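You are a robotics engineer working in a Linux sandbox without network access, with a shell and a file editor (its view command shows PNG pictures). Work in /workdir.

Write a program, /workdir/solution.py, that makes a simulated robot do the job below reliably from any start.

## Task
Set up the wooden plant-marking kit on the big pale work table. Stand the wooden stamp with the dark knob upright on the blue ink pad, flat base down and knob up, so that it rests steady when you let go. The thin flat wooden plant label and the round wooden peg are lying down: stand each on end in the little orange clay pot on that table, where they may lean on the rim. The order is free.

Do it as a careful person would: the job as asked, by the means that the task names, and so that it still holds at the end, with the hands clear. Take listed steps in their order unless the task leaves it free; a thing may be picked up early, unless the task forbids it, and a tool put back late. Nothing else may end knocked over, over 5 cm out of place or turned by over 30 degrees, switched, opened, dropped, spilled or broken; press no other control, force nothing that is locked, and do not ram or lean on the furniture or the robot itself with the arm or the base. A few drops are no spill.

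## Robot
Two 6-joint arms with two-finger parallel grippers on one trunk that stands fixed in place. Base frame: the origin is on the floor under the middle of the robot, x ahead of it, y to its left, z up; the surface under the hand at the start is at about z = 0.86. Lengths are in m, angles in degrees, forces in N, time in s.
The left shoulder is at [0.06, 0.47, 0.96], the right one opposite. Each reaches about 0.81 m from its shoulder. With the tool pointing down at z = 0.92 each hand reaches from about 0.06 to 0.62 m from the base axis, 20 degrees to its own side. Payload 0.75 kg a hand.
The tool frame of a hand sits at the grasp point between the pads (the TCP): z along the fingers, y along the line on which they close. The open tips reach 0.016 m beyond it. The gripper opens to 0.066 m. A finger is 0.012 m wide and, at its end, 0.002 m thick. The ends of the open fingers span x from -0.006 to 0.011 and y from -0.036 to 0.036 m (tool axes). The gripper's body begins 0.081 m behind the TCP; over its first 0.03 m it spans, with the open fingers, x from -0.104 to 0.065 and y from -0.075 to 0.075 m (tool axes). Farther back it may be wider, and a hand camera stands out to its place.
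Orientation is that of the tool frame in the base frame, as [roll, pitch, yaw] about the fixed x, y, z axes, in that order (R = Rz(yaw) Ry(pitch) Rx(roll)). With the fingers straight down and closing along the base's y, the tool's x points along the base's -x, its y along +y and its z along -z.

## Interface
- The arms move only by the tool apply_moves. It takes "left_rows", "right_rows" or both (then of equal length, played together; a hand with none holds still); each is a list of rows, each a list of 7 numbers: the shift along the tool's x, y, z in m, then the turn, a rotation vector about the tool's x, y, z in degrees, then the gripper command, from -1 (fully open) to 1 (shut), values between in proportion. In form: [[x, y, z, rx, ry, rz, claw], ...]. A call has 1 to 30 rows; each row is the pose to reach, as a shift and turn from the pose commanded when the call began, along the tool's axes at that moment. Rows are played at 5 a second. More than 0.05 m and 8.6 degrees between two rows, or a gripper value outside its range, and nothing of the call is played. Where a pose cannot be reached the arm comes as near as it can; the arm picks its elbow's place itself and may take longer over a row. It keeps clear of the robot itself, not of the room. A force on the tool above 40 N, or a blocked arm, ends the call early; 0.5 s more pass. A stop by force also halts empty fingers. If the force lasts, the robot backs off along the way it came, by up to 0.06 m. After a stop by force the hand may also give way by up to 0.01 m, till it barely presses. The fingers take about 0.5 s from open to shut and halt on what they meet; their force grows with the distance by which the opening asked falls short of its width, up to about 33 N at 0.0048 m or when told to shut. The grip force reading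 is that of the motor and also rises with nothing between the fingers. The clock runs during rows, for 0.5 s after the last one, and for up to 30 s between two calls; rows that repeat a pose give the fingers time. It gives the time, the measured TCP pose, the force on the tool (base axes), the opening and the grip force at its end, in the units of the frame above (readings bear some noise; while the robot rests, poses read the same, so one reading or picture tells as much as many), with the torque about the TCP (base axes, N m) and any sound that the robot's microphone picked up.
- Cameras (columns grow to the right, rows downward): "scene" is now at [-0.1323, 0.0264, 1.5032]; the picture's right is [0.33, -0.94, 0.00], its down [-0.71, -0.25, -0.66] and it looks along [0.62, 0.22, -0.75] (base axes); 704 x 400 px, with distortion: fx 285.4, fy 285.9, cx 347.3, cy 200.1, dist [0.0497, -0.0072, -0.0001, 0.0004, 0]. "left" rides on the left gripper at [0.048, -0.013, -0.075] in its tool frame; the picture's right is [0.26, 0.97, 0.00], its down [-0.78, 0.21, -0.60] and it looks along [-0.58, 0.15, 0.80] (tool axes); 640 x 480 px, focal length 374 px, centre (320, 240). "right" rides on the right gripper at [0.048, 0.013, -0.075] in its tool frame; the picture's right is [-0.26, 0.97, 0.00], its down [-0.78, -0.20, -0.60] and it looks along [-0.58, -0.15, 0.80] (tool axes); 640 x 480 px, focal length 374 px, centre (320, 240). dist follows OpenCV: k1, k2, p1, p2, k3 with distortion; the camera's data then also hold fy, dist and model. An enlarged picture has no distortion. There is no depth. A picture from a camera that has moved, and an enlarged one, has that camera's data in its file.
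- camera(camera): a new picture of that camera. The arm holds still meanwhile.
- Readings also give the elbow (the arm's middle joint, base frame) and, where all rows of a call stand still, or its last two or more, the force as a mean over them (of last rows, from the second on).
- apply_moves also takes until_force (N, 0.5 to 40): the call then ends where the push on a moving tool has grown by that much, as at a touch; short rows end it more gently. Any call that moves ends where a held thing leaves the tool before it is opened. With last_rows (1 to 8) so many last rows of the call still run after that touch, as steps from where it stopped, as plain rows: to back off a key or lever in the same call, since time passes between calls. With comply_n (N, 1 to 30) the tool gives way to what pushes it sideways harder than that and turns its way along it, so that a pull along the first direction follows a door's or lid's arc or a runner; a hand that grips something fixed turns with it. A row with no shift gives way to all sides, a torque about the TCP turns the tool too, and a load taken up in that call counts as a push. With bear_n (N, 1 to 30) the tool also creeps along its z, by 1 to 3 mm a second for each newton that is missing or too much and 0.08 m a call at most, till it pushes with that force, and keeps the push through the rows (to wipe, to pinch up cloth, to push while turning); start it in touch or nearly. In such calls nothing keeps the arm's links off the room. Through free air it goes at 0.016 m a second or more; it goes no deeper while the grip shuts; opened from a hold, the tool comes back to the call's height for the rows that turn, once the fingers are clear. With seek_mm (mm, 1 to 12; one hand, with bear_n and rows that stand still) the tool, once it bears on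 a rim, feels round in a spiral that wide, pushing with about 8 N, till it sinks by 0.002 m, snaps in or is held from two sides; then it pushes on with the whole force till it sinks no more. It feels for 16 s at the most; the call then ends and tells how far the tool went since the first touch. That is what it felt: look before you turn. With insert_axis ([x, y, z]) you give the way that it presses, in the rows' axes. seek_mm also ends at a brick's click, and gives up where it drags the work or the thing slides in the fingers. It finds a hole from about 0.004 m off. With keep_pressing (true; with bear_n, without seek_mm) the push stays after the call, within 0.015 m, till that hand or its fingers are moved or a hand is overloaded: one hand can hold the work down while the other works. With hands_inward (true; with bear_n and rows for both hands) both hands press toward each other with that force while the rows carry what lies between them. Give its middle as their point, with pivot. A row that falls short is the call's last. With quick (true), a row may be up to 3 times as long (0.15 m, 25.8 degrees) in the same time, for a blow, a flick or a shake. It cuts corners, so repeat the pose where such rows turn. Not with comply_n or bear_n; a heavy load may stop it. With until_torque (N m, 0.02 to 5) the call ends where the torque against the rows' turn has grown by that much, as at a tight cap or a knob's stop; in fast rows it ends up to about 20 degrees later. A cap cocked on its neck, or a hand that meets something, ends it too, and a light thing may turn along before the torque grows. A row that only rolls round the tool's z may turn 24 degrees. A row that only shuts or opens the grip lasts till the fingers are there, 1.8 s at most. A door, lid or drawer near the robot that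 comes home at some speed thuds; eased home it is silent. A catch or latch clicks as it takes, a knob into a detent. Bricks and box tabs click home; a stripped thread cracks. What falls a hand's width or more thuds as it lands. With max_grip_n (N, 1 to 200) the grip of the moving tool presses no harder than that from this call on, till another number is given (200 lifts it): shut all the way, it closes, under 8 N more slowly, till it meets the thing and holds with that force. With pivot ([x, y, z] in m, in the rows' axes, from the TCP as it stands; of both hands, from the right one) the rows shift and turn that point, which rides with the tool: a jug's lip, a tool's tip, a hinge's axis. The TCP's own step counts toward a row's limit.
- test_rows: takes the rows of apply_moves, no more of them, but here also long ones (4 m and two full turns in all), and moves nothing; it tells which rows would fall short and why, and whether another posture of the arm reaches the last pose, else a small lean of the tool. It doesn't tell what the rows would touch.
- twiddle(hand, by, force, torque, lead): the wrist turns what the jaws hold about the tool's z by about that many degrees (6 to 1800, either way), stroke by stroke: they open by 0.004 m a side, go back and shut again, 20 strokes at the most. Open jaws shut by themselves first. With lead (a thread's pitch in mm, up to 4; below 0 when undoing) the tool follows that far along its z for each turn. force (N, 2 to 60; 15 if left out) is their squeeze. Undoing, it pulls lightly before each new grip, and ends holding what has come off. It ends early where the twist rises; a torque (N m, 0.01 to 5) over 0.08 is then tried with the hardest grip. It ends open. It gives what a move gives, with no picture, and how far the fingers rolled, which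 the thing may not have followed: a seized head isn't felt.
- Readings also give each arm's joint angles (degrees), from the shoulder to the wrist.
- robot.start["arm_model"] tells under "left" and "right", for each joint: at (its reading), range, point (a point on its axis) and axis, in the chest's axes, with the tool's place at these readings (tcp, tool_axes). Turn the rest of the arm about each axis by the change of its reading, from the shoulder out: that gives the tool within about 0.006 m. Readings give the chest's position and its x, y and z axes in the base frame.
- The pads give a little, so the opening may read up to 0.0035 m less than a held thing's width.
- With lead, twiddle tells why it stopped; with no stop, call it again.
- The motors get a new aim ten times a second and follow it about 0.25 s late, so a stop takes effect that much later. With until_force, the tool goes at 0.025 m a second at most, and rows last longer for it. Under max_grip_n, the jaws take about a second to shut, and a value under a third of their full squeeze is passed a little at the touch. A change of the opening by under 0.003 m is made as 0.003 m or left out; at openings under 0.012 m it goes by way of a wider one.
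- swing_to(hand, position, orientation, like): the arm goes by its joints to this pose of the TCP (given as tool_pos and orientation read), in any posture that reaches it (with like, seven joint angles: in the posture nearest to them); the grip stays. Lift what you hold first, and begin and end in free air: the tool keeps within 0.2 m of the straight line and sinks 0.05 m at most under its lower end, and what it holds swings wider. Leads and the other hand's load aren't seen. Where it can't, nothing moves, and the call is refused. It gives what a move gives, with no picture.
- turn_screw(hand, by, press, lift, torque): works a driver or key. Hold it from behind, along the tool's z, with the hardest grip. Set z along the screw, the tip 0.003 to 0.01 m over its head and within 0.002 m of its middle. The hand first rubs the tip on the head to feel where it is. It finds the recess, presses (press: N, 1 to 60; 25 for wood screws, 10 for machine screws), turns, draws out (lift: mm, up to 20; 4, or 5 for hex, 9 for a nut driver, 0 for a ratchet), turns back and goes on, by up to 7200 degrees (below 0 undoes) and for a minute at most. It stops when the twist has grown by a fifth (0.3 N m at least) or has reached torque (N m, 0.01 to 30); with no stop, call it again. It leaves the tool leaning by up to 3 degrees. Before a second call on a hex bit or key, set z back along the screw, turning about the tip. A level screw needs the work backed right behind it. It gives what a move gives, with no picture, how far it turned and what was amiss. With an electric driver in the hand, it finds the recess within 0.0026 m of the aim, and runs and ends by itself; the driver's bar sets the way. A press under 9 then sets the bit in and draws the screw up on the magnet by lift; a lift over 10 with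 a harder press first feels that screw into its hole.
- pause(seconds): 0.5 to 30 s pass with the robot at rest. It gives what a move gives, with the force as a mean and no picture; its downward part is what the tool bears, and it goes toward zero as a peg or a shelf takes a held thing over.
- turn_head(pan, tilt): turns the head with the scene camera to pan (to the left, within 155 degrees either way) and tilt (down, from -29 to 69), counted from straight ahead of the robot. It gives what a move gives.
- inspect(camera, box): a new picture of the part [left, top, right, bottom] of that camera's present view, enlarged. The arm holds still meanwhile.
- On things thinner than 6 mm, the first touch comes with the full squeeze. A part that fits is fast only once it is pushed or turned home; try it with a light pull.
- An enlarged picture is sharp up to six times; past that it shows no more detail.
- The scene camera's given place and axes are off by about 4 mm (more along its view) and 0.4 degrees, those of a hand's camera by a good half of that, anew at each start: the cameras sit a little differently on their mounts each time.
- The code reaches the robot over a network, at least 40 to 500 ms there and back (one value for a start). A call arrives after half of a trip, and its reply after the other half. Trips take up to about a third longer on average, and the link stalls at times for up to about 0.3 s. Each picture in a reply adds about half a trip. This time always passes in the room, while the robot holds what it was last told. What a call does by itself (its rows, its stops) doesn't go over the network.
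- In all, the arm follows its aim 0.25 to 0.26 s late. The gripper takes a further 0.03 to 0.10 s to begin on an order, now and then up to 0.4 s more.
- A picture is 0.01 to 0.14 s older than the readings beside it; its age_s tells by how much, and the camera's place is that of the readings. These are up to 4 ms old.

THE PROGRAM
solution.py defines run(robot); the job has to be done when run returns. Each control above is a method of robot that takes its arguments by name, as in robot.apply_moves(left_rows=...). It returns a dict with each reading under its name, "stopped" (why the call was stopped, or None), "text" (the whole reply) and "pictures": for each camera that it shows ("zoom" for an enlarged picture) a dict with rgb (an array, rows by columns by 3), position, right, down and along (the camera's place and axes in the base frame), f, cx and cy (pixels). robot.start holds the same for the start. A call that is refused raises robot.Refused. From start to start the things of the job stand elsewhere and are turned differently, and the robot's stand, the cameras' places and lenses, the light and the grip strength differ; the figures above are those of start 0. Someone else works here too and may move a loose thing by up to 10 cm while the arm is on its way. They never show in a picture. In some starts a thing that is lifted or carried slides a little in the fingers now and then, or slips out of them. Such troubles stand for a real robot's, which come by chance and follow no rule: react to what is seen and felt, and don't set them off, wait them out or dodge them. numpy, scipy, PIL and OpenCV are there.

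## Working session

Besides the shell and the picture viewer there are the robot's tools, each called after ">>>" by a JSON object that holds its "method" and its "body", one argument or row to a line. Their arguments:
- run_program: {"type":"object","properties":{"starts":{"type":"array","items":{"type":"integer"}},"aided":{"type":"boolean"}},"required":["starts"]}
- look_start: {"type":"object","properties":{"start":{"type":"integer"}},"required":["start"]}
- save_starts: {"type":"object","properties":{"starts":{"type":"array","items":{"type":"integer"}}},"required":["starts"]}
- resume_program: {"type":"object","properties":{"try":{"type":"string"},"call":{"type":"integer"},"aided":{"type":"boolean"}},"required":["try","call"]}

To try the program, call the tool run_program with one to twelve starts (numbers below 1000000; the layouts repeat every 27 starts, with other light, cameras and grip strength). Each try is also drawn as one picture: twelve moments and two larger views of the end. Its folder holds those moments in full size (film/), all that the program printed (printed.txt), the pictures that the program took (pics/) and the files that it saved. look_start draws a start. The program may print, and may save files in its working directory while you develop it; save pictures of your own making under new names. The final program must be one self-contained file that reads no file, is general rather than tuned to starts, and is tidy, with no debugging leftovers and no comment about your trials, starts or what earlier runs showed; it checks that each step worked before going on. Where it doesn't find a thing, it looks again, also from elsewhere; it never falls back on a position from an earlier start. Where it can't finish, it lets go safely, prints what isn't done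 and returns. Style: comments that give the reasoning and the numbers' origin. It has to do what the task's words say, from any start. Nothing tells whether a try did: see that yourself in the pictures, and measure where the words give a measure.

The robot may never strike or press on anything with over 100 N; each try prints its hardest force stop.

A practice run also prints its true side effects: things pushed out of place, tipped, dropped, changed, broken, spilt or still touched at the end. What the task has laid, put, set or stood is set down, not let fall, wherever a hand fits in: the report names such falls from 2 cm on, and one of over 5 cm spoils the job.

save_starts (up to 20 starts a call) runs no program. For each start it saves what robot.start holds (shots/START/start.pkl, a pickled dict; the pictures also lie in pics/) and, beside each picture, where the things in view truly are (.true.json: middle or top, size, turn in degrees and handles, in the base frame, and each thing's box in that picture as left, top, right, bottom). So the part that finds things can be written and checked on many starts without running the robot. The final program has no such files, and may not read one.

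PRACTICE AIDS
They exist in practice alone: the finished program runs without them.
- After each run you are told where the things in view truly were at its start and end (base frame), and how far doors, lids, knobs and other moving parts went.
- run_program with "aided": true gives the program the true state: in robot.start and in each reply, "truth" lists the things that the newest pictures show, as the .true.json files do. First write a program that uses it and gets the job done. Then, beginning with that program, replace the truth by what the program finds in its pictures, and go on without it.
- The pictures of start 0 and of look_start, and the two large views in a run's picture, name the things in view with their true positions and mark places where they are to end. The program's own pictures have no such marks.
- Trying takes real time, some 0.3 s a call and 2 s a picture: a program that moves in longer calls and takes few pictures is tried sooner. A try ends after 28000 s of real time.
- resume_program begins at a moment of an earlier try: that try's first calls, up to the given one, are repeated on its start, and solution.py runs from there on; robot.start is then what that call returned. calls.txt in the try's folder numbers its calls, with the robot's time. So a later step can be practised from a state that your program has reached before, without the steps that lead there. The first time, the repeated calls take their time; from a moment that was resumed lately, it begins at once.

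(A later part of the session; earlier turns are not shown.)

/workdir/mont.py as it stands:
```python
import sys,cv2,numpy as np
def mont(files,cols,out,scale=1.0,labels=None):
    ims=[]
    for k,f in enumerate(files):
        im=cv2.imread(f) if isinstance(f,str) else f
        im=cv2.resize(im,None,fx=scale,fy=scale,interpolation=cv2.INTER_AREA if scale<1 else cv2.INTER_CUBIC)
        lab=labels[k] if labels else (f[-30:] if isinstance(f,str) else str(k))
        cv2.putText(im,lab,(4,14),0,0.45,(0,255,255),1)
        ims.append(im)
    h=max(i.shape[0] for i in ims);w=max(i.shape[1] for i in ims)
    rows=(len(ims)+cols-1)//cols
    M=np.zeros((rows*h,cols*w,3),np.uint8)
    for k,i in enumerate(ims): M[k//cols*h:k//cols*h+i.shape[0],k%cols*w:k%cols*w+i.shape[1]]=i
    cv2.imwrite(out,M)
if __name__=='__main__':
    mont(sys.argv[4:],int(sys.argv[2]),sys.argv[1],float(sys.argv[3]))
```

View /workdir/v/a.png

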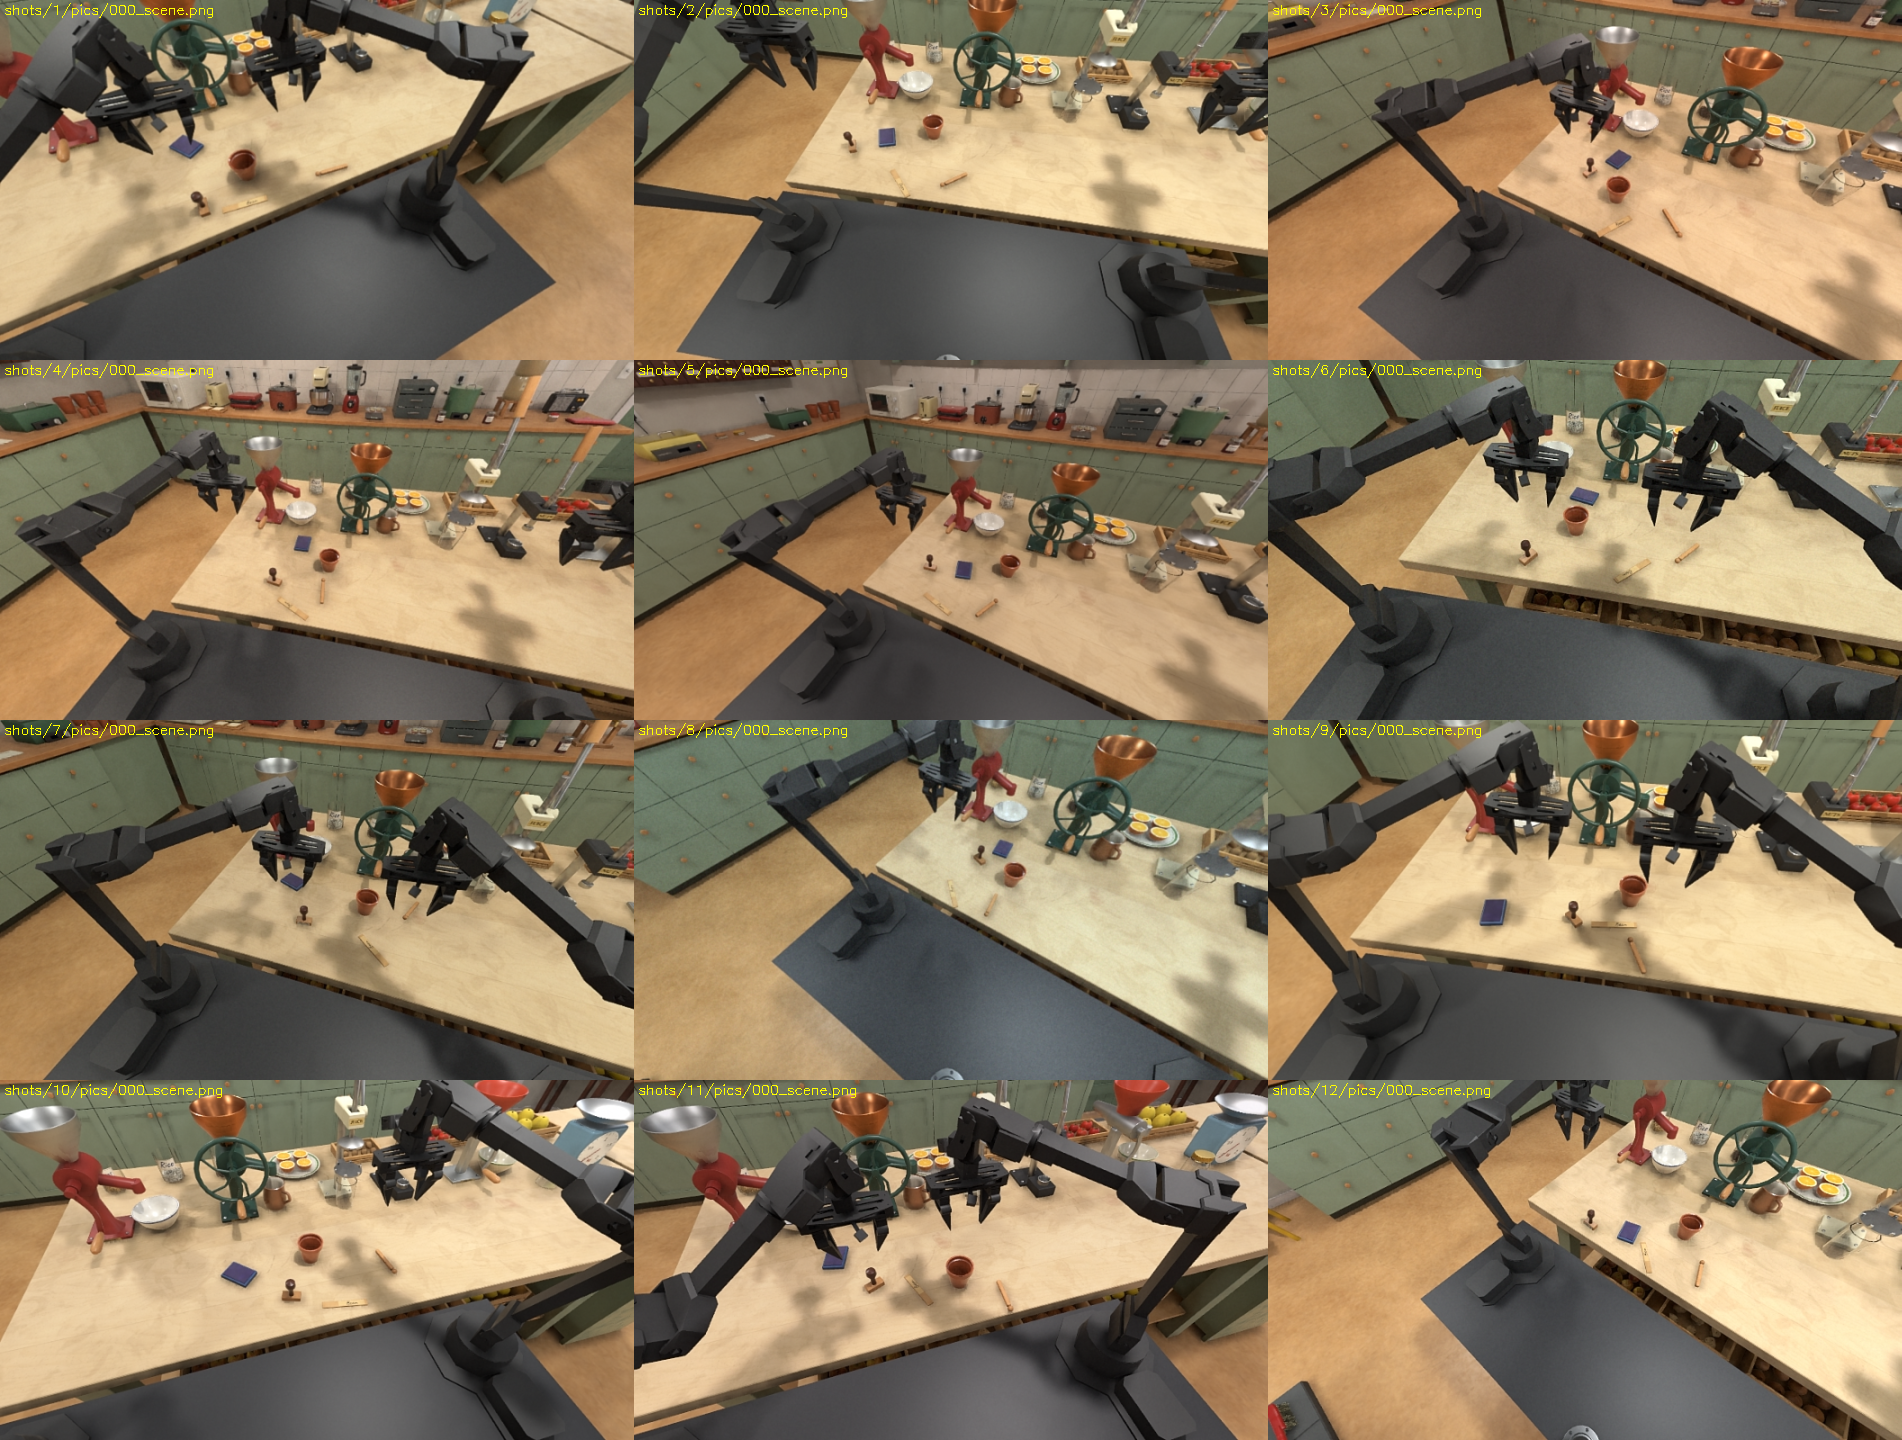

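View /workdir/v/b.png

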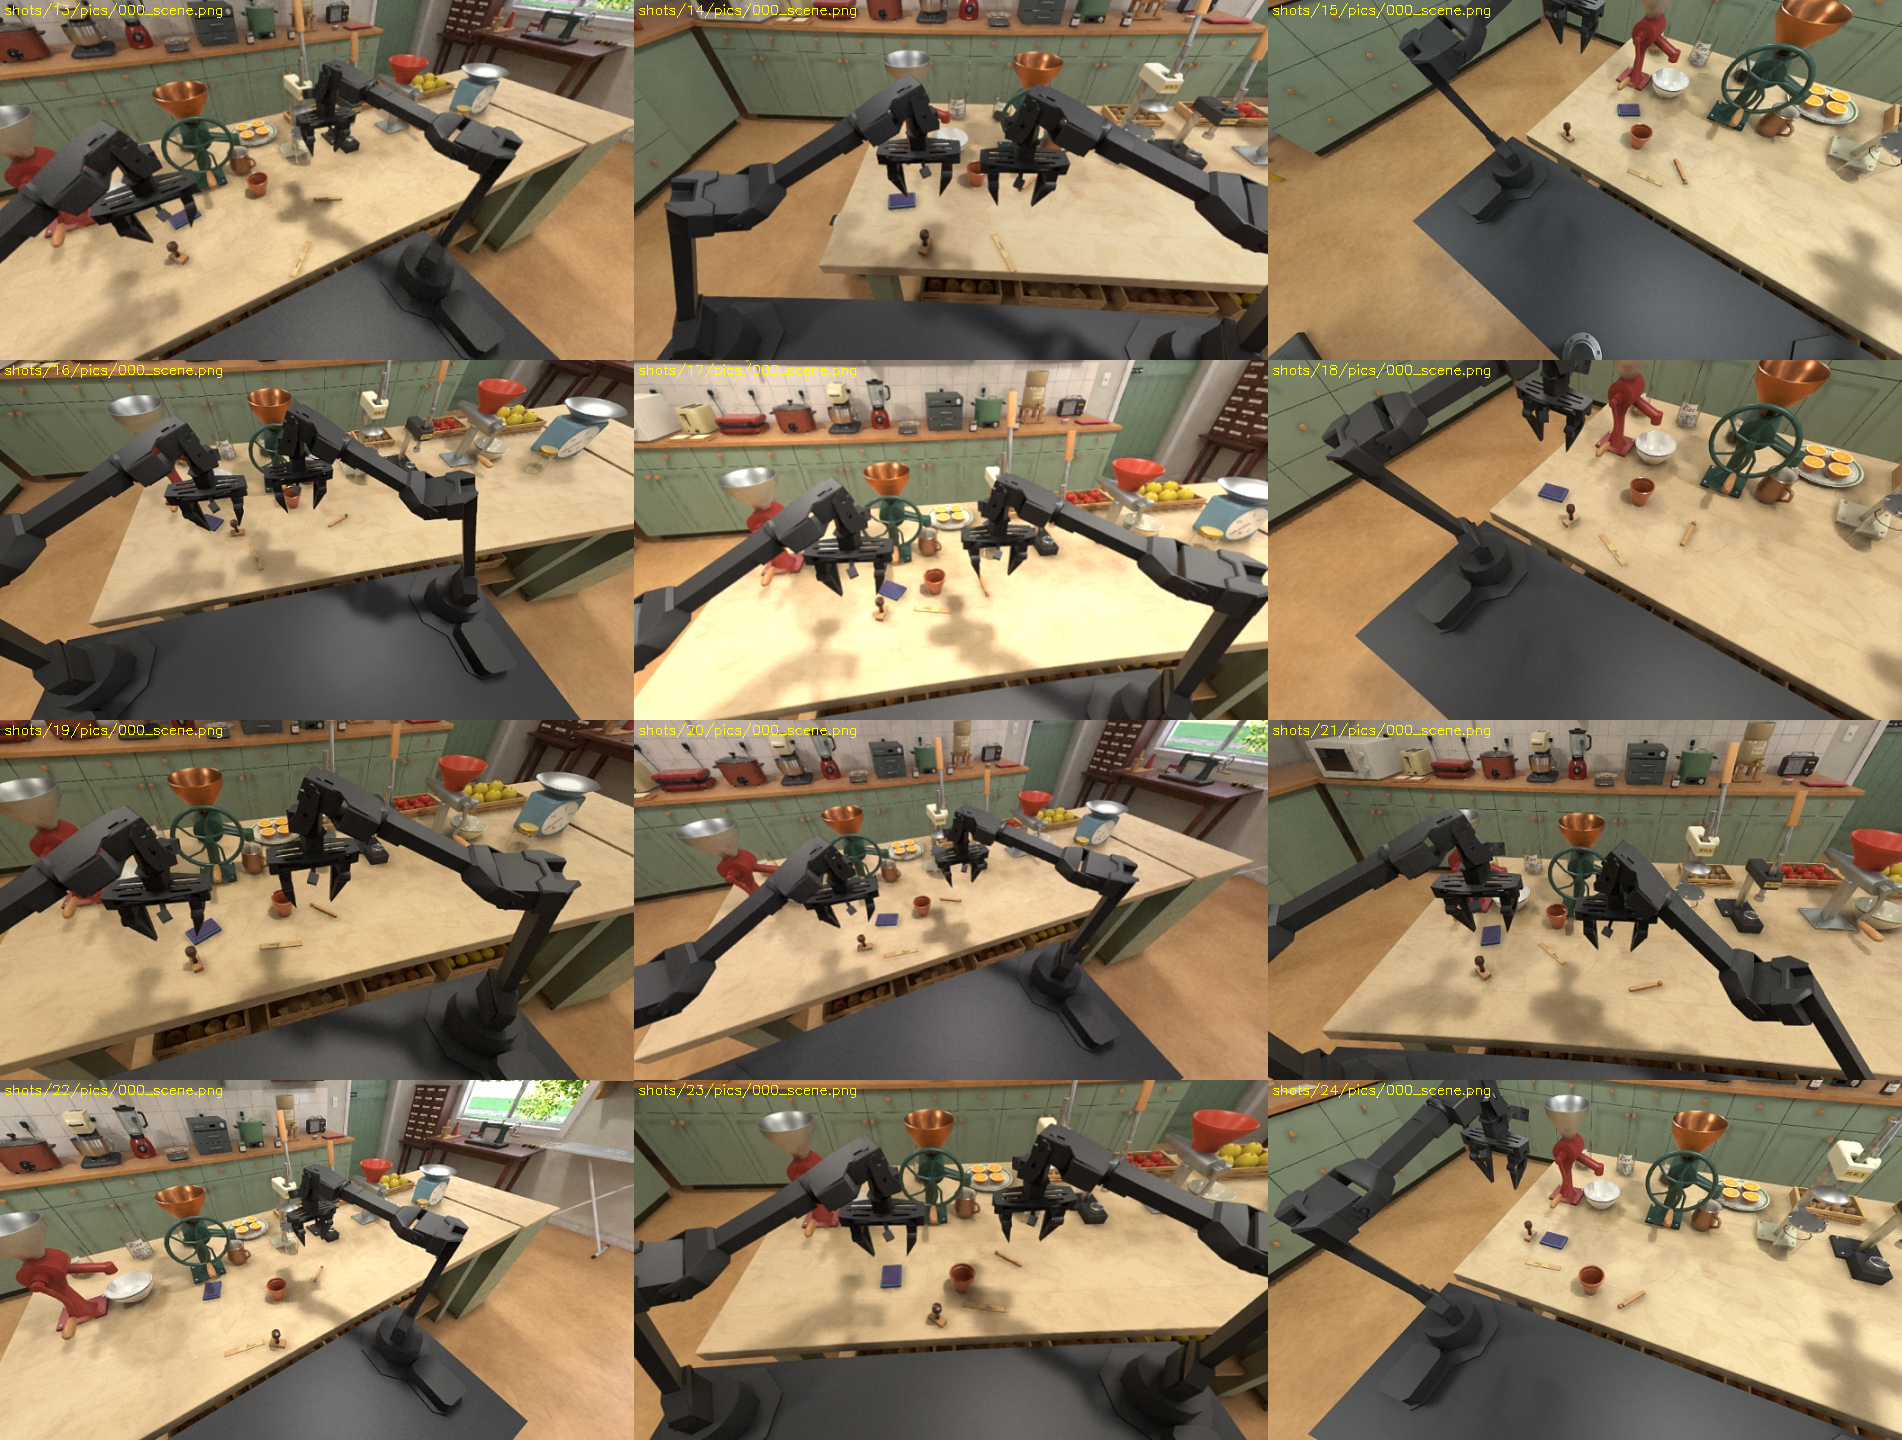

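```bash
cd /workdir; python3 mont.py v/a.png 4 0.75 $(for i in 1 3 6 7 9 11 17 23; do echo shots/$i/pics/000_left.png shots/$i/pics/000_right.png; done); python3 - <<'E'
import pickle
import numpy as np
np.set_printoptions(precision=4,suppress=True,linewidth=200)
from scipy.spatial.transform import Rotation as Ro
for i in range(0,40,3):
    s=pickle.load(open(f'shots/{i}/start.pkl','rb'))
    p=s['pictures']['scene']
    out=[i,p['position'],p['f'],p['cx'],p['cy'],p['dist'],p['rgb'].shape]
    print(*out)
    for h in ('left','right'):
        p=s['pictures'][h]
        R=Ro.from_euler('xyz',s[h+'_orientation'],degrees=True).as_matrix()
        print('   ',h,R.T@(p['position']-s[h+'_tool_pos']),R.T@p['along'],R.T@p['right'],p['f'],p['cx'],p['cy'],p.get('dist'))
E
```

```text
0 [-0.1323  0.0264  1.5032] 285.4 347.3 200.1 [ 0.0497 -0.0072 -0.0001  0.0004  0.    ] (400, 704, 3)
    left [ 0.048  -0.0124 -0.0746] [-0.5759  0.1541  0.8029] [ 0.2581  0.9661 -0.0002] 373.5 320.0 240.0 None
    right [ 0.047   0.0133 -0.0752] [-0.5764 -0.1516  0.803 ] [-0.2533  0.9673  0.0008] 373.5 320.0 240.0 None
3 [-0.1372  0.0377  1.5035] 273.4 347.3 200.1 [ 0.0497 -0.0072 -0.0001  0.0004  0.    ] (400, 704, 3)
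    left [ 0.0477 -0.0124 -0.0743] [-0.577   0.152   0.8024] [ 0.2549  0.967  -0.    ] 373.5 320.0 240.0 None
    right [ 0.0471  0.0117 -0.0754] [-0.5765 -0.1526  0.8027] [-0.2565  0.9666 -0.0005] 373.5 320.0 240.0 None
6 [-0.1304  0.0138  1.5013] 315.3 347.3 200.1 [ 0.0497 -0.0072 -0.0001  0.0004  0.    ] (400, 704, 3)
    left [ 0.0479 -0.0126 -0.0744] [-0.5786  0.151   0.8016] [0.254  0.9672 0.001 ] 373.5 320.0 240.0 None
    right [ 0.0485  0.0128 -0.0756] [-0.5779 -0.153   0.8016] [-0.257   0.9664 -0.0009] 373.5 320.0 240.0 None
9 [-0.1296  0.0114  1.5018] 323.8 347.3 200.1 [ 0.0497 -0.0072 -0.0001  0.0004  0.    ] (400, 704, 3)
    left [ 0.0478 -0.0128 -0.0747] [-0.5771  0.152   0.8024] [0.2556 0.9668 0.0006] 373.5 320.0 240.0 None
    right [ 0.0482  0.0129 -0.0751] [-0.5775 -0.1533  0.8019] [-0.2557  0.9667  0.0007] 373.5 320.0 240.0 None
12 [-0.153   0.0443  1.4913] 255.9 347.3 200.1 [ 0.0497 -0.0072 -0.0001  0.0004  0.    ] (400, 704, 3)
    left [ 0.0478 -0.013  -0.0743] [-0.5774  0.1518  0.8023] [0.255  0.9669 0.0004] 373.5 320.0 240.0 None
    right [ 0.0487  0.012  -0.0754] [-0.5767 -0.1518  0.8028] [-0.2556  0.9668 -0.0008] 373.5 320.0 240.0 None
15 [-0.1514  0.0401  1.4899] 247.7 347.3 200.1 [ 0.0497 -0.0072 -0.0001  0.0004  0.    ] (400, 704, 3)
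    left [ 0.0477 -0.0128 -0.0743] [-0.576   0.1523  0.8032] [0.2556 0.9668 0.    ] 373.5 320.0 240.0 None
    right [ 0.0481  0.012  -0.0754] [-0.5754 -0.1531  0.8034] [-0.2559  0.9667  0.0009] 373.5 320.0 240.0 None
18 [-0.1445  0.0396  1.496 ] 306.5 347.3 200.1 [ 0.0497 -0.0072 -0.0001  0.0004  0.    ] (400, 704, 3)
    left [ 0.0476 -0.0131 -0.0743] [-0.5763  0.1531  0.8027] [ 0.2565  0.9666 -0.0003] 373.5 320.0 240.0 None
    right [ 0.0486  0.0123 -0.0754] [-0.576  -0.1523  0.8032] [-0.2558  0.9667 -0.0002] 373.5 320.0 240.0 None
21 [-0.1191  0.0056  1.5204] 304.5 347.3 200.1 [ 0.0497 -0.0072 -0.0001  0.0004  0.    ] (400, 704, 3)
    left [ 0.0477 -0.0122 -0.0745] [-0.5776  0.1534  0.8017] [ 0.2561  0.9667 -0.0004] 373.5 320.0 240.0 None
    right [ 0.0468  0.0125 -0.0754] [-0.5777 -0.1528  0.8018] [-0.2558  0.9667  0.0001] 373.5 320.0 240.0 None
24 [-0.1334  0.0291  1.5033] 286.0 347.3 200.1 [ 0.0497 -0.0072 -0.0001  0.0004  0.    ] (400, 704, 3)
    left [ 0.0478 -0.0125 -0.0745] [-0.5764  0.1516  0.803 ] [0.2559 0.9667 0.0012] 373.5 320.0 240.0 None
    right [ 0.0469  0.0121 -0.0752] [-0.5758 -0.1533  0.8031] [-0.2569  0.9664  0.0004] 373.5 320.0 240.0 None
27 [-0.1359  0.0285  1.4981] 271.7 347.3 200.1 [ 0.0497 -0.0072 -0.0001  0.0004  0.    ] (400, 704, 3)
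    left [ 0.0479 -0.0123 -0.0742] [-0.579   0.1498  0.8015] [0.2527 0.9675 0.0017] 373.5 320.0 240.0 None
    right [ 0.0468  0.0129 -0.0756] [-0.5776 -0.1555  0.8013] [-0.2585  0.966   0.0012] 373.5 320.0 240.0 None
30 [-0.1325  0.0065  1.497 ] 296.5 347.3 200.1 [ 0.0497 -0.0072 -0.0001  0.0004  0.    ] (400, 704, 3)
    left [ 0.0477 -0.0126 -0.0741] [-0.5773  0.1533  0.8021] [ 0.2556  0.9668 -0.0007] 373.5 320.0 240.0 None
    right [ 0.0474  0.0121 -0.0757] [-0.5776 -0.1543  0.8016] [-0.2583  0.9661 -0.0001] 373.5 320.0 240.0 None
33 [-0.127   0.0053  1.5048] 295.7 347.3 200.1 [ 0.0497 -0.0072 -0.0001  0.0004  0.    ] (400, 704, 3)
    left [ 0.0474 -0.0126 -0.0743] [-0.5771  0.1513  0.8025] [0.2545 0.967  0.0007] 373.5 320.0 240.0 None
    right [ 0.0478  0.0117 -0.0755] [-0.5763 -0.1539  0.8026] [-0.2581  0.9661 -0.0001] 373.5 320.0 240.0 None
36 [-0.1378  0.0283  1.4971] 320.4 347.3 200.1 [ 0.0497 -0.0072 -0.0001  0.0004  0.    ] (400, 704, 3)
    left [ 0.0474 -0.0122 -0.0746] [-0.5764  0.1522  0.803 ] [0.2555 0.9667 0.0002] 373.5 320.0 240.0 None
    right [ 0.0483  0.0123 -0.0748] [-0.576  -0.1534  0.8029] [-0.2571  0.9663  0.0001] 373.5 320.0 240.0 None
39 [-0.1426  0.038   1.4971] 320.2 347.3 200.1 [ 0.0497 -0.0072 -0.0001  0.0004  0.    ] (400, 704, 3)
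    left [ 0.0476 -0.0125 -0.0742] [-0.5761  0.1533  0.8028] [ 0.2567  0.9665 -0.0003] 373.5 320.0 240.0 None
    right [ 0.0473  0.0118 -0.0755] [-0.5771 -0.1512  0.8025] [-0.2547  0.967  -0.0011] 373.5 320.0 240.0 None
```

View /workdir/v/a.png

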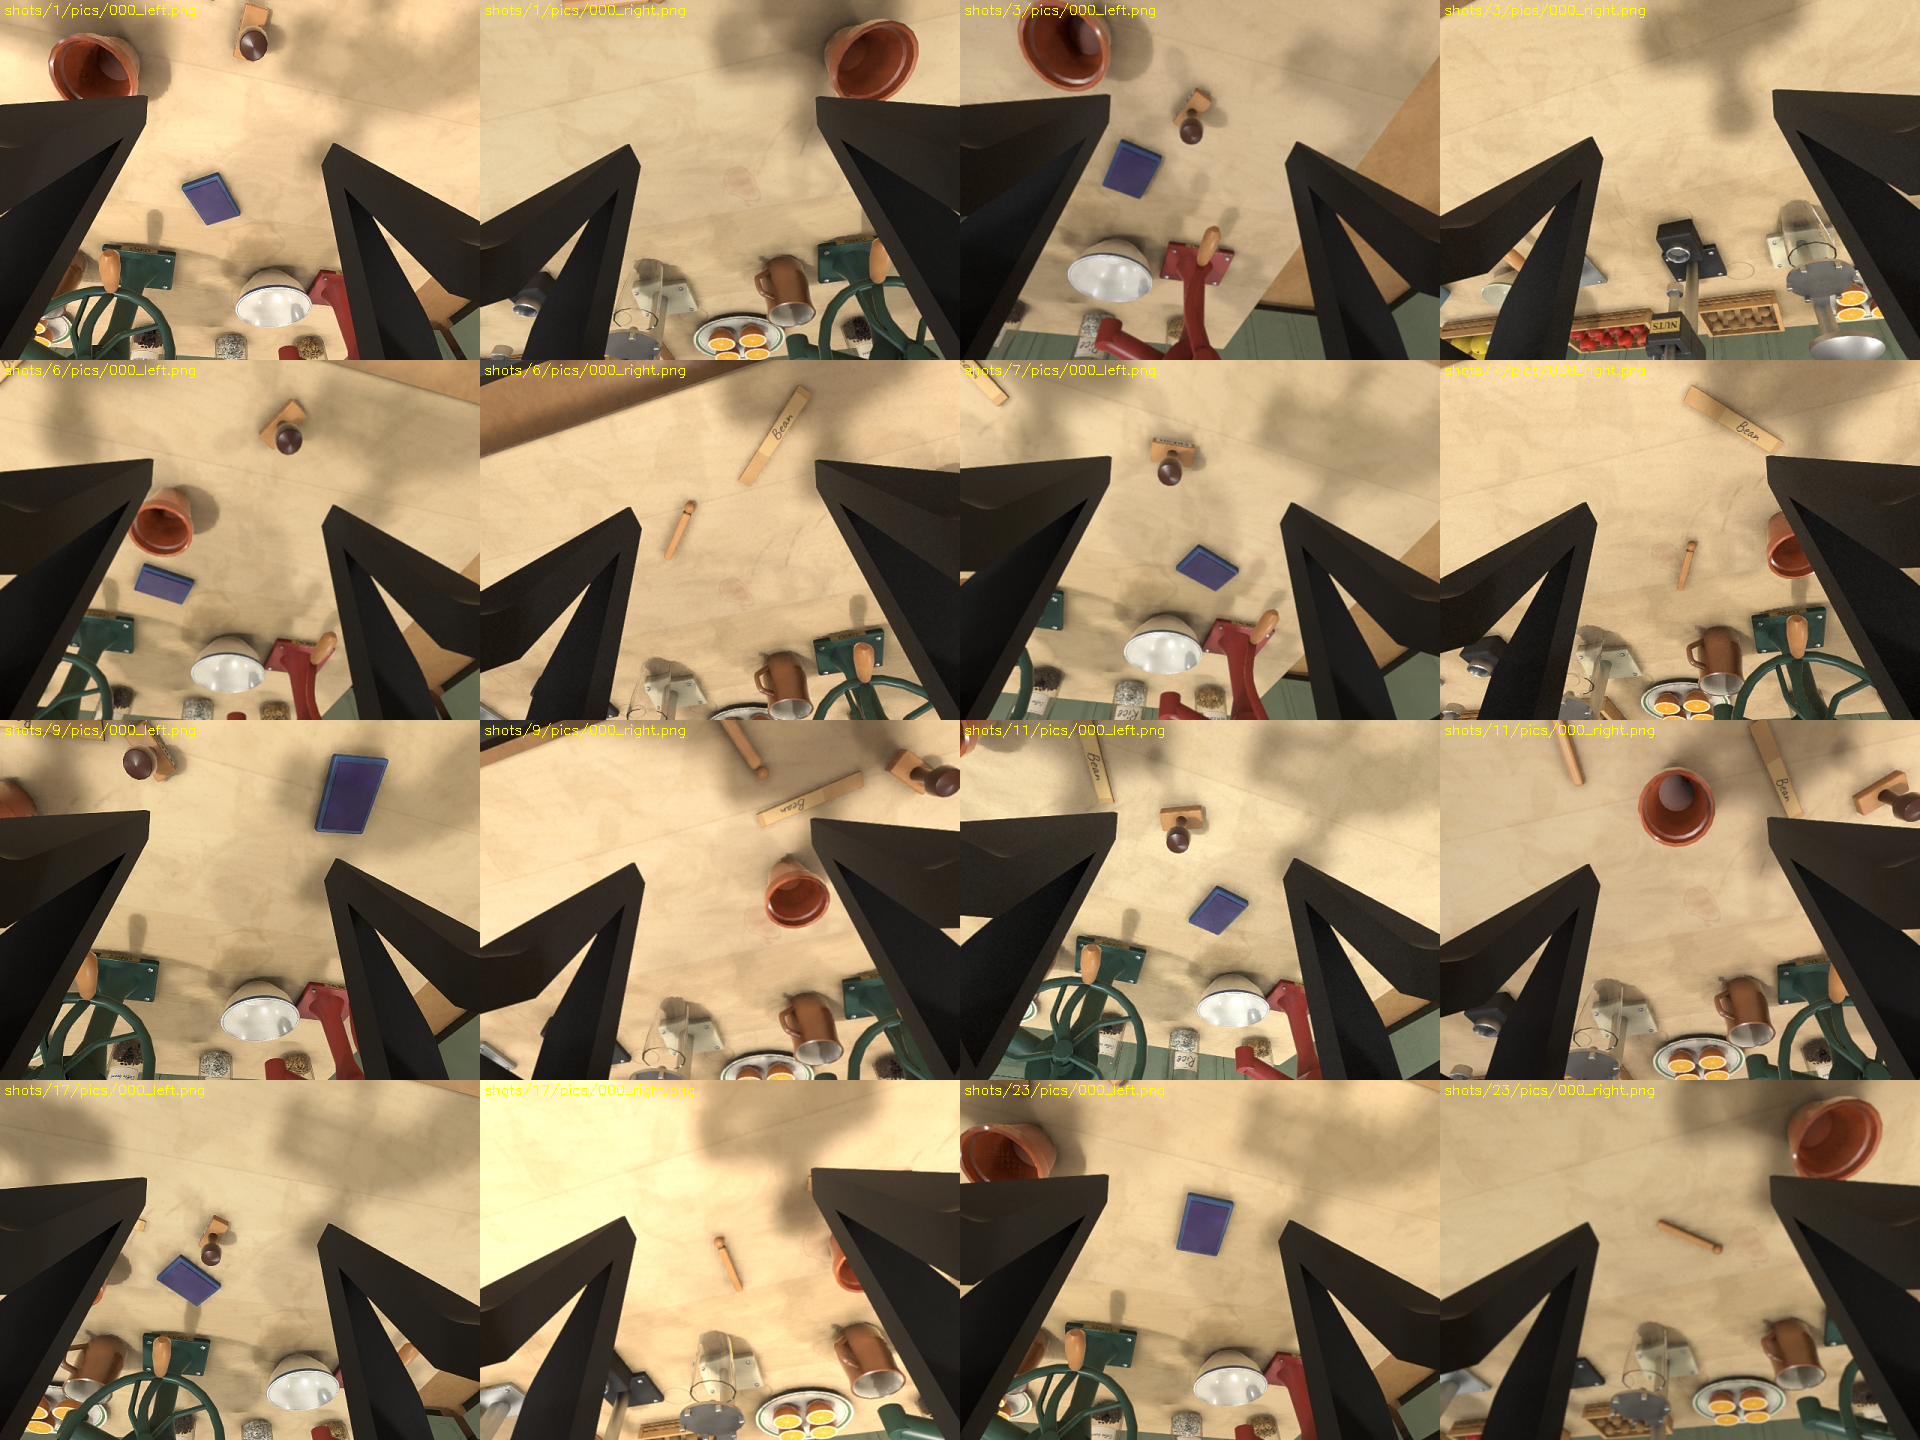

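```bash
mkdir -p /workdir/dev && cd /workdir && cat > dev/base.py <<'E'
import numpy as np, cv2, time, pickle
from scipy.spatial.transform import Rotation as Ro
np.set_printoptions(precision=4,suppress=True,linewidth=200)
def Rz(a): a=np.radians(a);c,s=np.cos(a),np.sin(a);return np.array([[c,-s,0],[s,c,0],[0,0,1.]])
def Ry(a): a=np.radians(a);c,s=np.cos(a),np.sin(a);return np.array([[c,0,s],[0,1,0],[-s,0,c]])
def Rx(a): a=np.radians(a);c,s=np.cos(a),np.sin(a);return np.array([[1,0,0],[0,c,-s],[0,s,c]])
def ori(az,tilt): return Rz(az)@Ry(180-tilt)
def read(r,h): return np.array(r[h+'_tool_pos']),Ro.from_euler('xyz',r[h+'_orientation'],degrees=True).as_matrix()
def proj(p,X):
    d=np.atleast_2d(X)-p['position'];x=d@p['right']/(d@p['along']);y=d@p['down']/(d@p['along'])
    if 'dist' in p and p['dist'] is not None:
        k=p['dist'];r2=x*x+y*y;s=1+k[0]*r2+k[1]*r2*r2;x=x*s;y=y*s
    return np.c_[p['f']*x+p['cx'],p.get('fy',p['f'])*y+p['cy']]
class Arm:
    def __init__(s,robot,h):
        s.r=robot;s.h=h;s.p,s.R=read(robot.start,h);s.g=-1;s.last=robot.start
    def go(s,p=None,R=None,g=None,step=0.04,hold=0,**kw):
        p=s.p if p is None else np.array(p,float);R=s.R if R is None else R;g=s.g if g is None else g
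        dp=s.R.T@(p-s.p);rv=Ro.from_matrix(s.R.T@R).as_rotvec(degrees=True)
        n=max(1,int(np.ceil(max(np.linalg.norm(dp)/step,np.linalg.norm(rv)/7))))
        rows=[list(dp*k/n)+list(rv*k/n)+[g] for k in range(1,n+1)];rows+=[rows[-1]]*hold
        rep=getattr(s.r,'apply_moves')(**{s.h+'_rows':[[float(x) for x in r] for r in rows]},**kw)
        s.p,s.R,s.g=p,R,g;s.last=rep
        q,Q=read(rep,s.h)
        print(s.h,'t',rep['clock'],'cmd',p,'err mm',(q-p)*1000,'deg',Ro.from_matrix(Q@R.T).as_rotvec(degrees=True).round(1),'F',rep[s.h+'_wrist_force'],'open',rep[s.h+'_opening'],rep[s.h+'_grasp_force'],'stop',rep['stopped'],list(rep['pictures']))
        return rep
E
cat > dev/e1.py <<'E'
def run(robot):
    L=Arm(robot,'left');R=Arm(robot,'right')
    T={t['name']:t for t in robot.start['truth']} if isinstance(robot.start['truth'],list) else robot.start['truth']
    print(robot.start['truth'])
    r=L.go([0.25,0.55,1.16],ori(0,0));print(r['text']);print(r.keys())
    R.go([0.25,-0.55,1.16],ori(0,0))
    r=robot.camera(camera='scene');print(r['text']);p=r['pictures']['scene']
    for n in ['rubber stamp','ink pad','dolly peg','seedling pot','plant label']:
        u,v=proj(p,np.array(T[n]['centre']))[0]
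        r=robot.inspect(camera='scene',box=[int(u-40),int(v-30),int(u+40),int(v+30)])
        z=r['pictures']['zoom'];print({k:(v if k!='rgb' else v.shape) for k,v in z.items()})
    print(r['text'])
    # touch tests on bare table
    L.go([0.42,0.33,1.0],ori(-20,0),g=0)
    L.go([0.42,0.33,0.92])
    L.go([0.42,0.33,0.91]);L.go([0.42,0.33,0.905]);L.go([0.42,0.33,0.91]);L.go([0.42,0.33,0.915]);L.go([0.42,0.33,0.92])
    for z in np.arange(0.90,0.85,-0.004): L.go([0.42,0.33,z])
    L.go([0.42,0.33,0.92])
    r=L.go([0.42,0.33,0.86],until_force=5,step=0.005);print(r['text'])
    r=robot.apply_moves(left_rows=[[0,0,0,0,0,0,0]]);print(r['text'])
    r=robot.apply_moves(left_rows=[[0,0,-0.03,0,0,0,0]]);print(r['text'])
    print(robot.test_rows(left_rows=[[0,0,-0.03,0,0,0,0],[-0.5,0,-0.03,0,0,0,0]]))
E
cat dev/base.py dev/e1.py > solution.py
```

```text
(no output)
```

>>> {"method": "run_program", "body": {
  "starts": [0],
  "aided": true
}}

```text
start 0: the program ran to its end; ended at 32 s after 33 calls; force stops 1, the hardest at 49 N; side effects: none; picture: runs/003_start0/film.png
truly, at the start (base frame, m): rubber stamp middle [0.306, 0.234, 0.896], turned -30.0 degrees; ink pad middle [0.546, 0.146, 0.867], turned -108.0 degrees; dolly peg middle [0.368, -0.087, 0.867], turned 133.0 degrees; seedling pot middle [0.358, 0.096, 0.894], turned 80.0 degrees; plant label middle [0.258, -0.02, 0.862], turned -145.0 degrees; coffee mill crank middle [0.619, -0.04, 1.051], turned to 0.0 degrees (shut 0.0, open 360.0); grain mill crank middle [0.597, 0.357, 0.965], turned to 0.0 degrees (shut 0.0, open 360.0)
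truly, at the end (base frame, m): rubber stamp middle [0.306, 0.234, 0.896], turned -30.0 degrees; ink pad middle [0.546, 0.146, 0.867], turned -108.0 degrees; dolly peg middle [0.368, -0.087, 0.867], turned 133.0 degrees; seedling pot middle [0.358, 0.096, 0.894], turned 80.0 degrees; plant label middle [0.258, -0.02, 0.862], turned -145.0 degrees; grain mill crank middle [0.597, 0.357, 0.965], turned to 0.0 degrees (shut 0.0, open 360.0); enamel bowl middle [0.71, 0.225, 0.891], turned -75.0 degrees; nutcracker ram middle [0.65, -0.62, 1.05], slid to 0.0 (shut 0.0, open 0.06); coffee mill crank middle [0.619, -0.04, 1.051], turned to 0.0 degrees (shut 0.0, open 360.0); citrus press ram middle [0.65, -0.4, 1.122], slid to 0.0 (shut 0.0, open 0.075)
truly, parts that move: coffee mill crank turns from 0 (shut) to 360 (open) degrees: 0 at the start, 0 to 0 on the way, 0 at the end; grain mill crank turns from 0 (shut) to 360 (open) degrees: 0 at the start, 0 to 0 on the way, 0 at the end; nutcracker ram slides from 0 (shut) to 60 (open) mm: 0 at the start, 0 to 0 on the way, 0 at the end; citrus press ram slides from 0 (shut) to 75 (open) mm: 0 at the start, 0 to 0 on the way, 0 at the end
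2.9, 0.7]
left_elbow: [0.158, 0.4321, 1.2469]
right_tool_pos: [0.248, -0.5546, 1.1559]
right_orientation: [178.9, 0.4, -180.0]
right_wrist_force: [0.2, -0.1, 2.7]
right_wrist_torque: [0.12, 0.25, 0.02]
right_opening: 0.066
right_grasp_force: 0.0
right_joint angles: [-25.3, -25.7, 0.0, 96.3, 1.2, 109.6, -25.0]
right_elbow: [-0.0088, -0.4372, 1.2559]
left joints allow a turn about the tool's z of: [170.0, -170.0]
chest position: [0.0001, -0.0001, 0.96]
chest axes: [[1.0, 0.0, 0.0], [0.0, 1.0, 0.0], [0.0, 0.0, 1.0]]
head pan, tilt: [19.5, 48.5]
stops so far: 1, the hardest at 49 N
{'stopped': None, 'text': 'left hand would fall short: row 2 (row 2: the arm is stretched; short by 0.327 m and 0.0 degrees; no clear posture reaches the last pose from here)', 'left hand would fall short': 'row 2 (row 2: the arm is stretched; short by 0.327 m and 0.0 degrees; no clear posture reaches the last pose from here)', 'truth': [{'name': 'rubber stamp', 'centre': [0.306, 0.234, 0.896], 'size': [0.05, 0.028, 0.072], 'yaw': -30.0, 'tilt': 0, 'foot_top_z': [0.86, 0.932]}, {'name': 'ink pad', 'centre': [0.546, 0.146, 0.867], 'size': [0.085, 0.06, 0.015], 'yaw': -108.0, 'tilt': 0, 'foot_top_z': [0.86, 0.875]}, {'name': 'dolly peg', 'centre': [0.368, -0.087, 0.867], 'size': [0.1, 0.015, 0.015], 'yaw': 133.0, 'tilt': 0, 'foot_top_z': [0.86, 0.875]}, {'name': 'seedling pot', 'centre': [0.358, 0.096, 0.894], 'size': [0.074, 0.074, 0.068], 'yaw': 80.0, 'tilt': 0, 'foot_top_z': [0.86, 0.928]}, {'name': 'plant label', 'centre': [0.258, -0.02, 0.862], 'size': [0.018, 0.12, 0.004], 'yaw': -145.0, 'tilt': 0, 'foot_top_z': [0.86, 0.864]}, {'name': 'grain mill crank', 'centre': [0.597, 0.357, 0.965], 'handles': [[0.573, 0.36, 0.925]], 'moves': 'turns', 'axis': [1.0, 0.0, 0.0], 'pivot': [0.635, 0.36, 1.06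], 'now': 0.0, 'shut_open': [0.0, 360.0]}, {'name': 'enamel bowl', 'centre': [0.71, 0.225, 0.891], 'size': [0.14, 0.14, 0.061], 'yaw': -75.0, 'tilt': 0, 'foot_top_z': [0.86, 0.921]}, {'name': 'nutcracker ram', 'centre': [0.65, -0.62, 1.05], 'moves': 'slides', 'axis': [0.0, 0.0, -1.0], 'now': 0.0, 'shut_open': [0.0, 0.06]}, {'name': 'coffee mill crank', 'centre': [0.619, -0.04, 1.051], 'handles': [[0.573, -0.04, 0.965]], 'moves': 'turns', 'axis': [1.0, 0.0, 0.0], 'pivot': [0.635, -0.04, 1.06], 'now': 0.0, 'shut_open': [0.0, 360.0]}, {'name': 'citrus press ram', 'centre': [0.65, -0.4, 1.122], 'moves': 'slides', 'axis': [0.0, 0.0, -1.0], 'now': 0.0, 'shut_open': [0.0, 0.075]}], 'pictures': {}}
```

```bash
cd /workdir/runs/003_start0; ls . pics film; cut -c1-260 printed.txt | grep -v -e '^right_' -e '^chest' -e '^head' -e '_elbow' -e torque| head -110; cat calls.txt | cut -c1-150| head -12
```

```text
.:
calls.txt
film
film.png
pics
printed.txt
solution.py

film:
00_0s.png
01_6s.png
02_6s.png
03_6s.png
04_11s.png
05_11s.png
06_17s.png
07_17s.png
08_22s.png
09_27s.png
10_27s.png
11_32s.png

pics:
000_left.json
000_left.png
000_right.json
000_right.png
000_scene.json
000_scene.png
004_scene.json
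004_scene.png
005_zoom.json
005_zoom.png
006_zoom.json
006_zoom.png
007_zoom.json
007_zoom.png
008_zoom.json
008_zoom.png
009_zoom.json
009_zoom.png
[{'name': 'rubber stamp', 'centre': [0.306, 0.234, 0.896], 'size': [0.05, 0.028, 0.072], 'yaw': -30.0, 'tilt': 0, 'foot_top_z': [0.86, 0.932]}, {'name': 'ink pad', 'centre': [0.546, 0.146, 0.867], 'size': [0.085, 0.06, 0.015], 'yaw': -108.0, 'tilt': 0, 'foot_t
left t 2.7 cmd [0.25 0.55 1.16] err mm [-1.7 -0.6 -2.8] deg [-0.8 -0.3 -0. ] F [-6.6, -2.9, -11.5] open 0.066 0.1 stop None []
clock: 2.7
left_tool_pos: [0.2483, 0.5494, 1.1572]
left_orientation: [-179.2, 0.3, -180.0]
left_wrist_force: [-6.6, -2.9, -11.5]
left_opening: 0.066
left_grasp_force: 0.1
left_joint angles: [-23.7, -26.0, 0.0, 96.3, 0.9, 109.7, -23.5]
left joints allow a turn about the tool's z of: [150.0, -190.0]
right t 6.0 cmd [ 0.25 -0.55  1.16] err mm [-2.1 -1.8 -5.1] deg [ 0.9 -0.2  0.2] F [-5.9, 3.0, -9.8] open 0.066 0.1 stop None []
taken
{'position': array([-0.1323,  0.0264,  1.5032]), 'right': array([ 0.3337, -0.9427,  0.    ]), 'down': array([-0.7062, -0.25  , -0.6623]), 'along': array([ 0.6244,  0.221 , -0.7492]), 'f': 1893.8, 'cx': 473.2, 'cy': 99.9, 'age_s': 0.024, 'rgb': (397, 704, 3)}
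{'position': array([-0.1323,  0.0264,  1.5032]), 'right': array([ 0.3337, -0.9427,  0.    ]), 'down': array([-0.7062, -0.25  , -0.6623]), 'along': array([ 0.6244,  0.2211, -0.7492]), 'f': 1896.2, 'cx': 122.4, 'cy': 377.7, 'age_s': 0.02, 'rgb': (397, 704, 3)}
{'position': array([-0.1323,  0.0264,  1.5032]), 'right': array([ 0.3337, -0.9427,  0.    ]), 'down': array([-0.7062, -0.25  , -0.6623]), 'along': array([ 0.6244,  0.2211, -0.7492]), 'f': 1898.8, 'cx': -324.3, 'cy': -38.6, 'age_s': 0.034, 'rgb': (397, 704, 3)}
{'position': array([-0.1323,  0.0264,  1.5032]), 'right': array([ 0.3337, -0.9427,  0.    ]), 'down': array([-0.7062, -0.25  , -0.6623]), 'along': array([ 0.6244,  0.2211, -0.7492]), 'f': 1891.2, 'cx': 116.2, 'cy': 106.6, 'age_s': 0.024, 'rgb': (397, 704, 3)}
{'position': array([-0.1323,  0.0264,  1.5032]), 'right': array([ 0.3337, -0.9427,  0.    ]), 'down': array([-0.7062, -0.25  , -0.6623]), 'along': array([ 0.6244,  0.2211, -0.7492]), 'f': 1898.8, 'cx': -108.2, 'cy': -223.3, 'age_s': 0.027, 'rgb': (397, 704, 3)
6.65 times; it has an f, cx and cy of its own
left t 10.2 cmd [0.42 0.33 1.  ] err mm [-1.5  3.7  1.4] deg [-0.6  0.2  0.2] F [-12.0, 4.7, -3.6] open 0.033 0.0 stop None []
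left t 11.3 cmd [0.42 0.33 0.92] err mm [ 3.4 -0.5  5.3] deg [-0.7 -0.6  0.2] F [1.6, 0.9, 5.5] open 0.033 0.1 stop None []
left t 12.2 cmd [0.42 0.33 0.91] err mm [ 2.2 -1.1  5.6] deg [-0.7 -0.6  0.1] F [1.2, 0.6, 7.0] open 0.033 0.1 stop None []
left t 13.1 cmd [0.42  0.33  0.905] err mm [ 2.2 -1.3  6.1] deg [-0.8 -0.7  0.1] F [2.3, 0.4, 6.2] open 0.033 0.1 stop None []
left t 14.0 cmd [0.42 0.33 0.91] err mm [ 1.1 -0.8  1. ] deg [-0.6 -0.3  0.1] F [-1.5, 0.0, 0.5] open 0.033 0.1 stop None []
left t 14.9 cmd [0.42  0.33  0.915] err mm [-1.6  0.2 -4. ] deg [-0.4  0.5  0.1] F [-3.1, 1.3, -3.8] open 0.033 0.1 stop None []
left t 15.8 cmd [0.42 0.33 0.92] err mm [-2.4  0.4 -6.9] deg [-0.2  0.8  0.1] F [-4.2, 2.1, -6.9] open 0.033 0.1 stop None []
left t 16.7 cmd [0.42 0.33 0.9 ] err mm [ 1.4 -1.7  7.5] deg [-0.7 -0.6  0.1] F [2.8, 0.2, 7.0] open 0.033 0.0 stop None []
left t 17.6 cmd [0.42  0.33  0.896] err mm [ 1.2 -1.6  7.1] deg [-0.7 -0.6  0.1] F [1.7, 0.3, 7.6] open 0.033 0.0 stop None []
left t 18.4 cmd [0.42  0.33  0.892] err mm [ 1.5 -1.8  6.6] deg [-0.8 -0.7  0.1] F [2.6, 1.1, 6.0] open 0.033 0.0 stop None []
left t 19.3 cmd [0.42  0.33  0.888] err mm [ 1.8 -2.   6.6] deg [-0.7 -0.6  0.1] F [1.8, -0.3, 7.1] open 0.033 0.1 stop None []
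left t 20.2 cmd [0.42  0.33  0.884] err mm [ 1.9 -2.1  7.3] deg [-0.8 -0.7  0.1] F [1.4, 0.2, 7.4] open 0.033 0.1 stop None []
left t 21.1 cmd [0.42 0.33 0.88] err mm [ 1.2 -1.7  6.9] deg [-0.7 -0.6  0.1] F [1.7, -0.3, 5.5] open 0.033 0.0 stop None []
left t 22.0 cmd [0.42  0.33  0.876] err mm [ 1.2 -1.8  6.6] deg [-0.7 -0.6  0.1] F [1.8, 0.0, 6.6] open 0.033 0.0 stop None []
left t 22.9 cmd [0.42  0.33  0.872] err mm [ 1.7 -1.9  6.9] deg [-0.8 -0.7  0.1] F [0.9, -0.1, 6.3] open 0.033 0.0 stop None []
left t 23.8 cmd [0.42  0.33  0.868] err mm [ 2.  -2.2  8.6] deg [-0.8 -0.7  0.1] F [2.4, 0.3, 11.4] open 0.0329 0.1 stop None []
left t 24.7 cmd [0.42  0.33  0.864] err mm [ 2.2 -2.2 12.4] deg [-0.8 -0.8  0.1] F [0.8, 0.7, 21.9] open 0.0327 0.0 stop None []
left t 25.6 cmd [0.42 0.33 0.86] err mm [ 2.3 -2.1 16.3] deg [-0.9 -1.1 -0.1] F [-0.5, 0.4, 28.8] open 0.0327 0.1 stop None []
left t 26.4 cmd [0.42  0.33  0.856] err mm [ 2.5 -2.1 20.1] deg [-1.  -1.2 -0.2] F [-3.3, 3.8, 37.5] open 0.0325 0.1 stop None []
left t 27.5 cmd [0.42  0.33  0.852] err mm [ 2.1 -2.1 24.7] deg [-0.9 -1.3 -0.4] F [-1.0, 0.9, 3.1] open 0.033 0.0 stop stopped in row 1 (left hand): the force on the tool passed its limit at 49 N (the readings are from after the stop); the commanded pose is n
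left t 28.6 cmd [0.42 0.33 0.92] err mm [-2.4 -0.3 11.6] deg [-0.2  0.2 -0.3] F [1.3, -1.5, -8.0] open 0.033 0.1 stop None []
left t 29.8 cmd [0.42 0.33 0.86] err mm [-1.9 -0.1 72.8] deg [-0.2  0.2 -0.3] F [-4.9, 2.1, -2.4] open 0.033 0.1 stop stopped in row 3 (left hand): the force on the tool changed by as much as was asked; the commanded pose now lies on the row's line, as far alo
clock: 29.8
left_tool_pos: [0.4181, 0.3299, 0.9328]
left_orientation: [-179.7, -0.1, 159.7]
left_wrist_force: [-4.9, 2.1, -2.4]
left_opening: 0.033
left_grasp_force: 0.1
left_joint angles: [21.2, 9.3, 0.0, 103.0, 0.3, 67.8, 0.7]
left joints allow a turn about the tool's z of: [170.0, -170.0]
stops so far: 1, the hardest at 49 N
stopped in row 3 (left hand): the force on the tool changed by as much as was asked; the commanded pose now lies on the row's line, as far along as the tool got
clock: 30.7
left_tool_pos: [0.4181, 0.3299, 0.9329]
left_orientation: [-179.7, -0.1, 159.7]
left_wrist_force: [-4.5, 1.6, -2.4]
left_mean force: [-3.92, 1.59, -2.21]
left_opening: 0.033
left_grasp_force: 0.1
left_joint angles: [21.2, 9.3, 0.0, 103.0, 0.3, 67.8, 0.7]
left joints allow a turn about the tool's z of: [170.0, -170.0]
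stops so far: 1, the hardest at 49 N
clock: 31.6
left_tool_pos: [0.4163, 0.3307, 0.9506]
left_orientation: [-179.7, -1.8, 159.7]
left_wrist_force: [1.7, -0.7, -10.2]
left_opening: 0.033
left_grasp_force: 0.1
left_joint angles: [21.2, 8.8, 0.0, 100.1, 0.3, 72.9, 0.7]
left joints allow a turn about the tool's z of: [170.0, -170.0]
stops so far: 1, the hardest at 49 N
{'stopped': None, 'text': 'left hand would fall short: row 2 (row 2: the arm is stretched; short by 0.327 m and 0.0 degrees; no clear posture reaches the last pose from here)', 'left hand would fall short': 'row 2 (row 2: the arm is stretched; short by 0.327 m
1 2.7 s apply_moves
2 6.0 s apply_moves
3 6.1 s camera
4 6.4 s inspect
5 6.8 s inspect
6 7.0 s inspect
7 7.3 s inspect
8 7.6 s inspect
9 10.2 s apply_moves
10 11.3 s apply_moves
11 12.2 s apply_moves
12 13.1 s apply_moves
```

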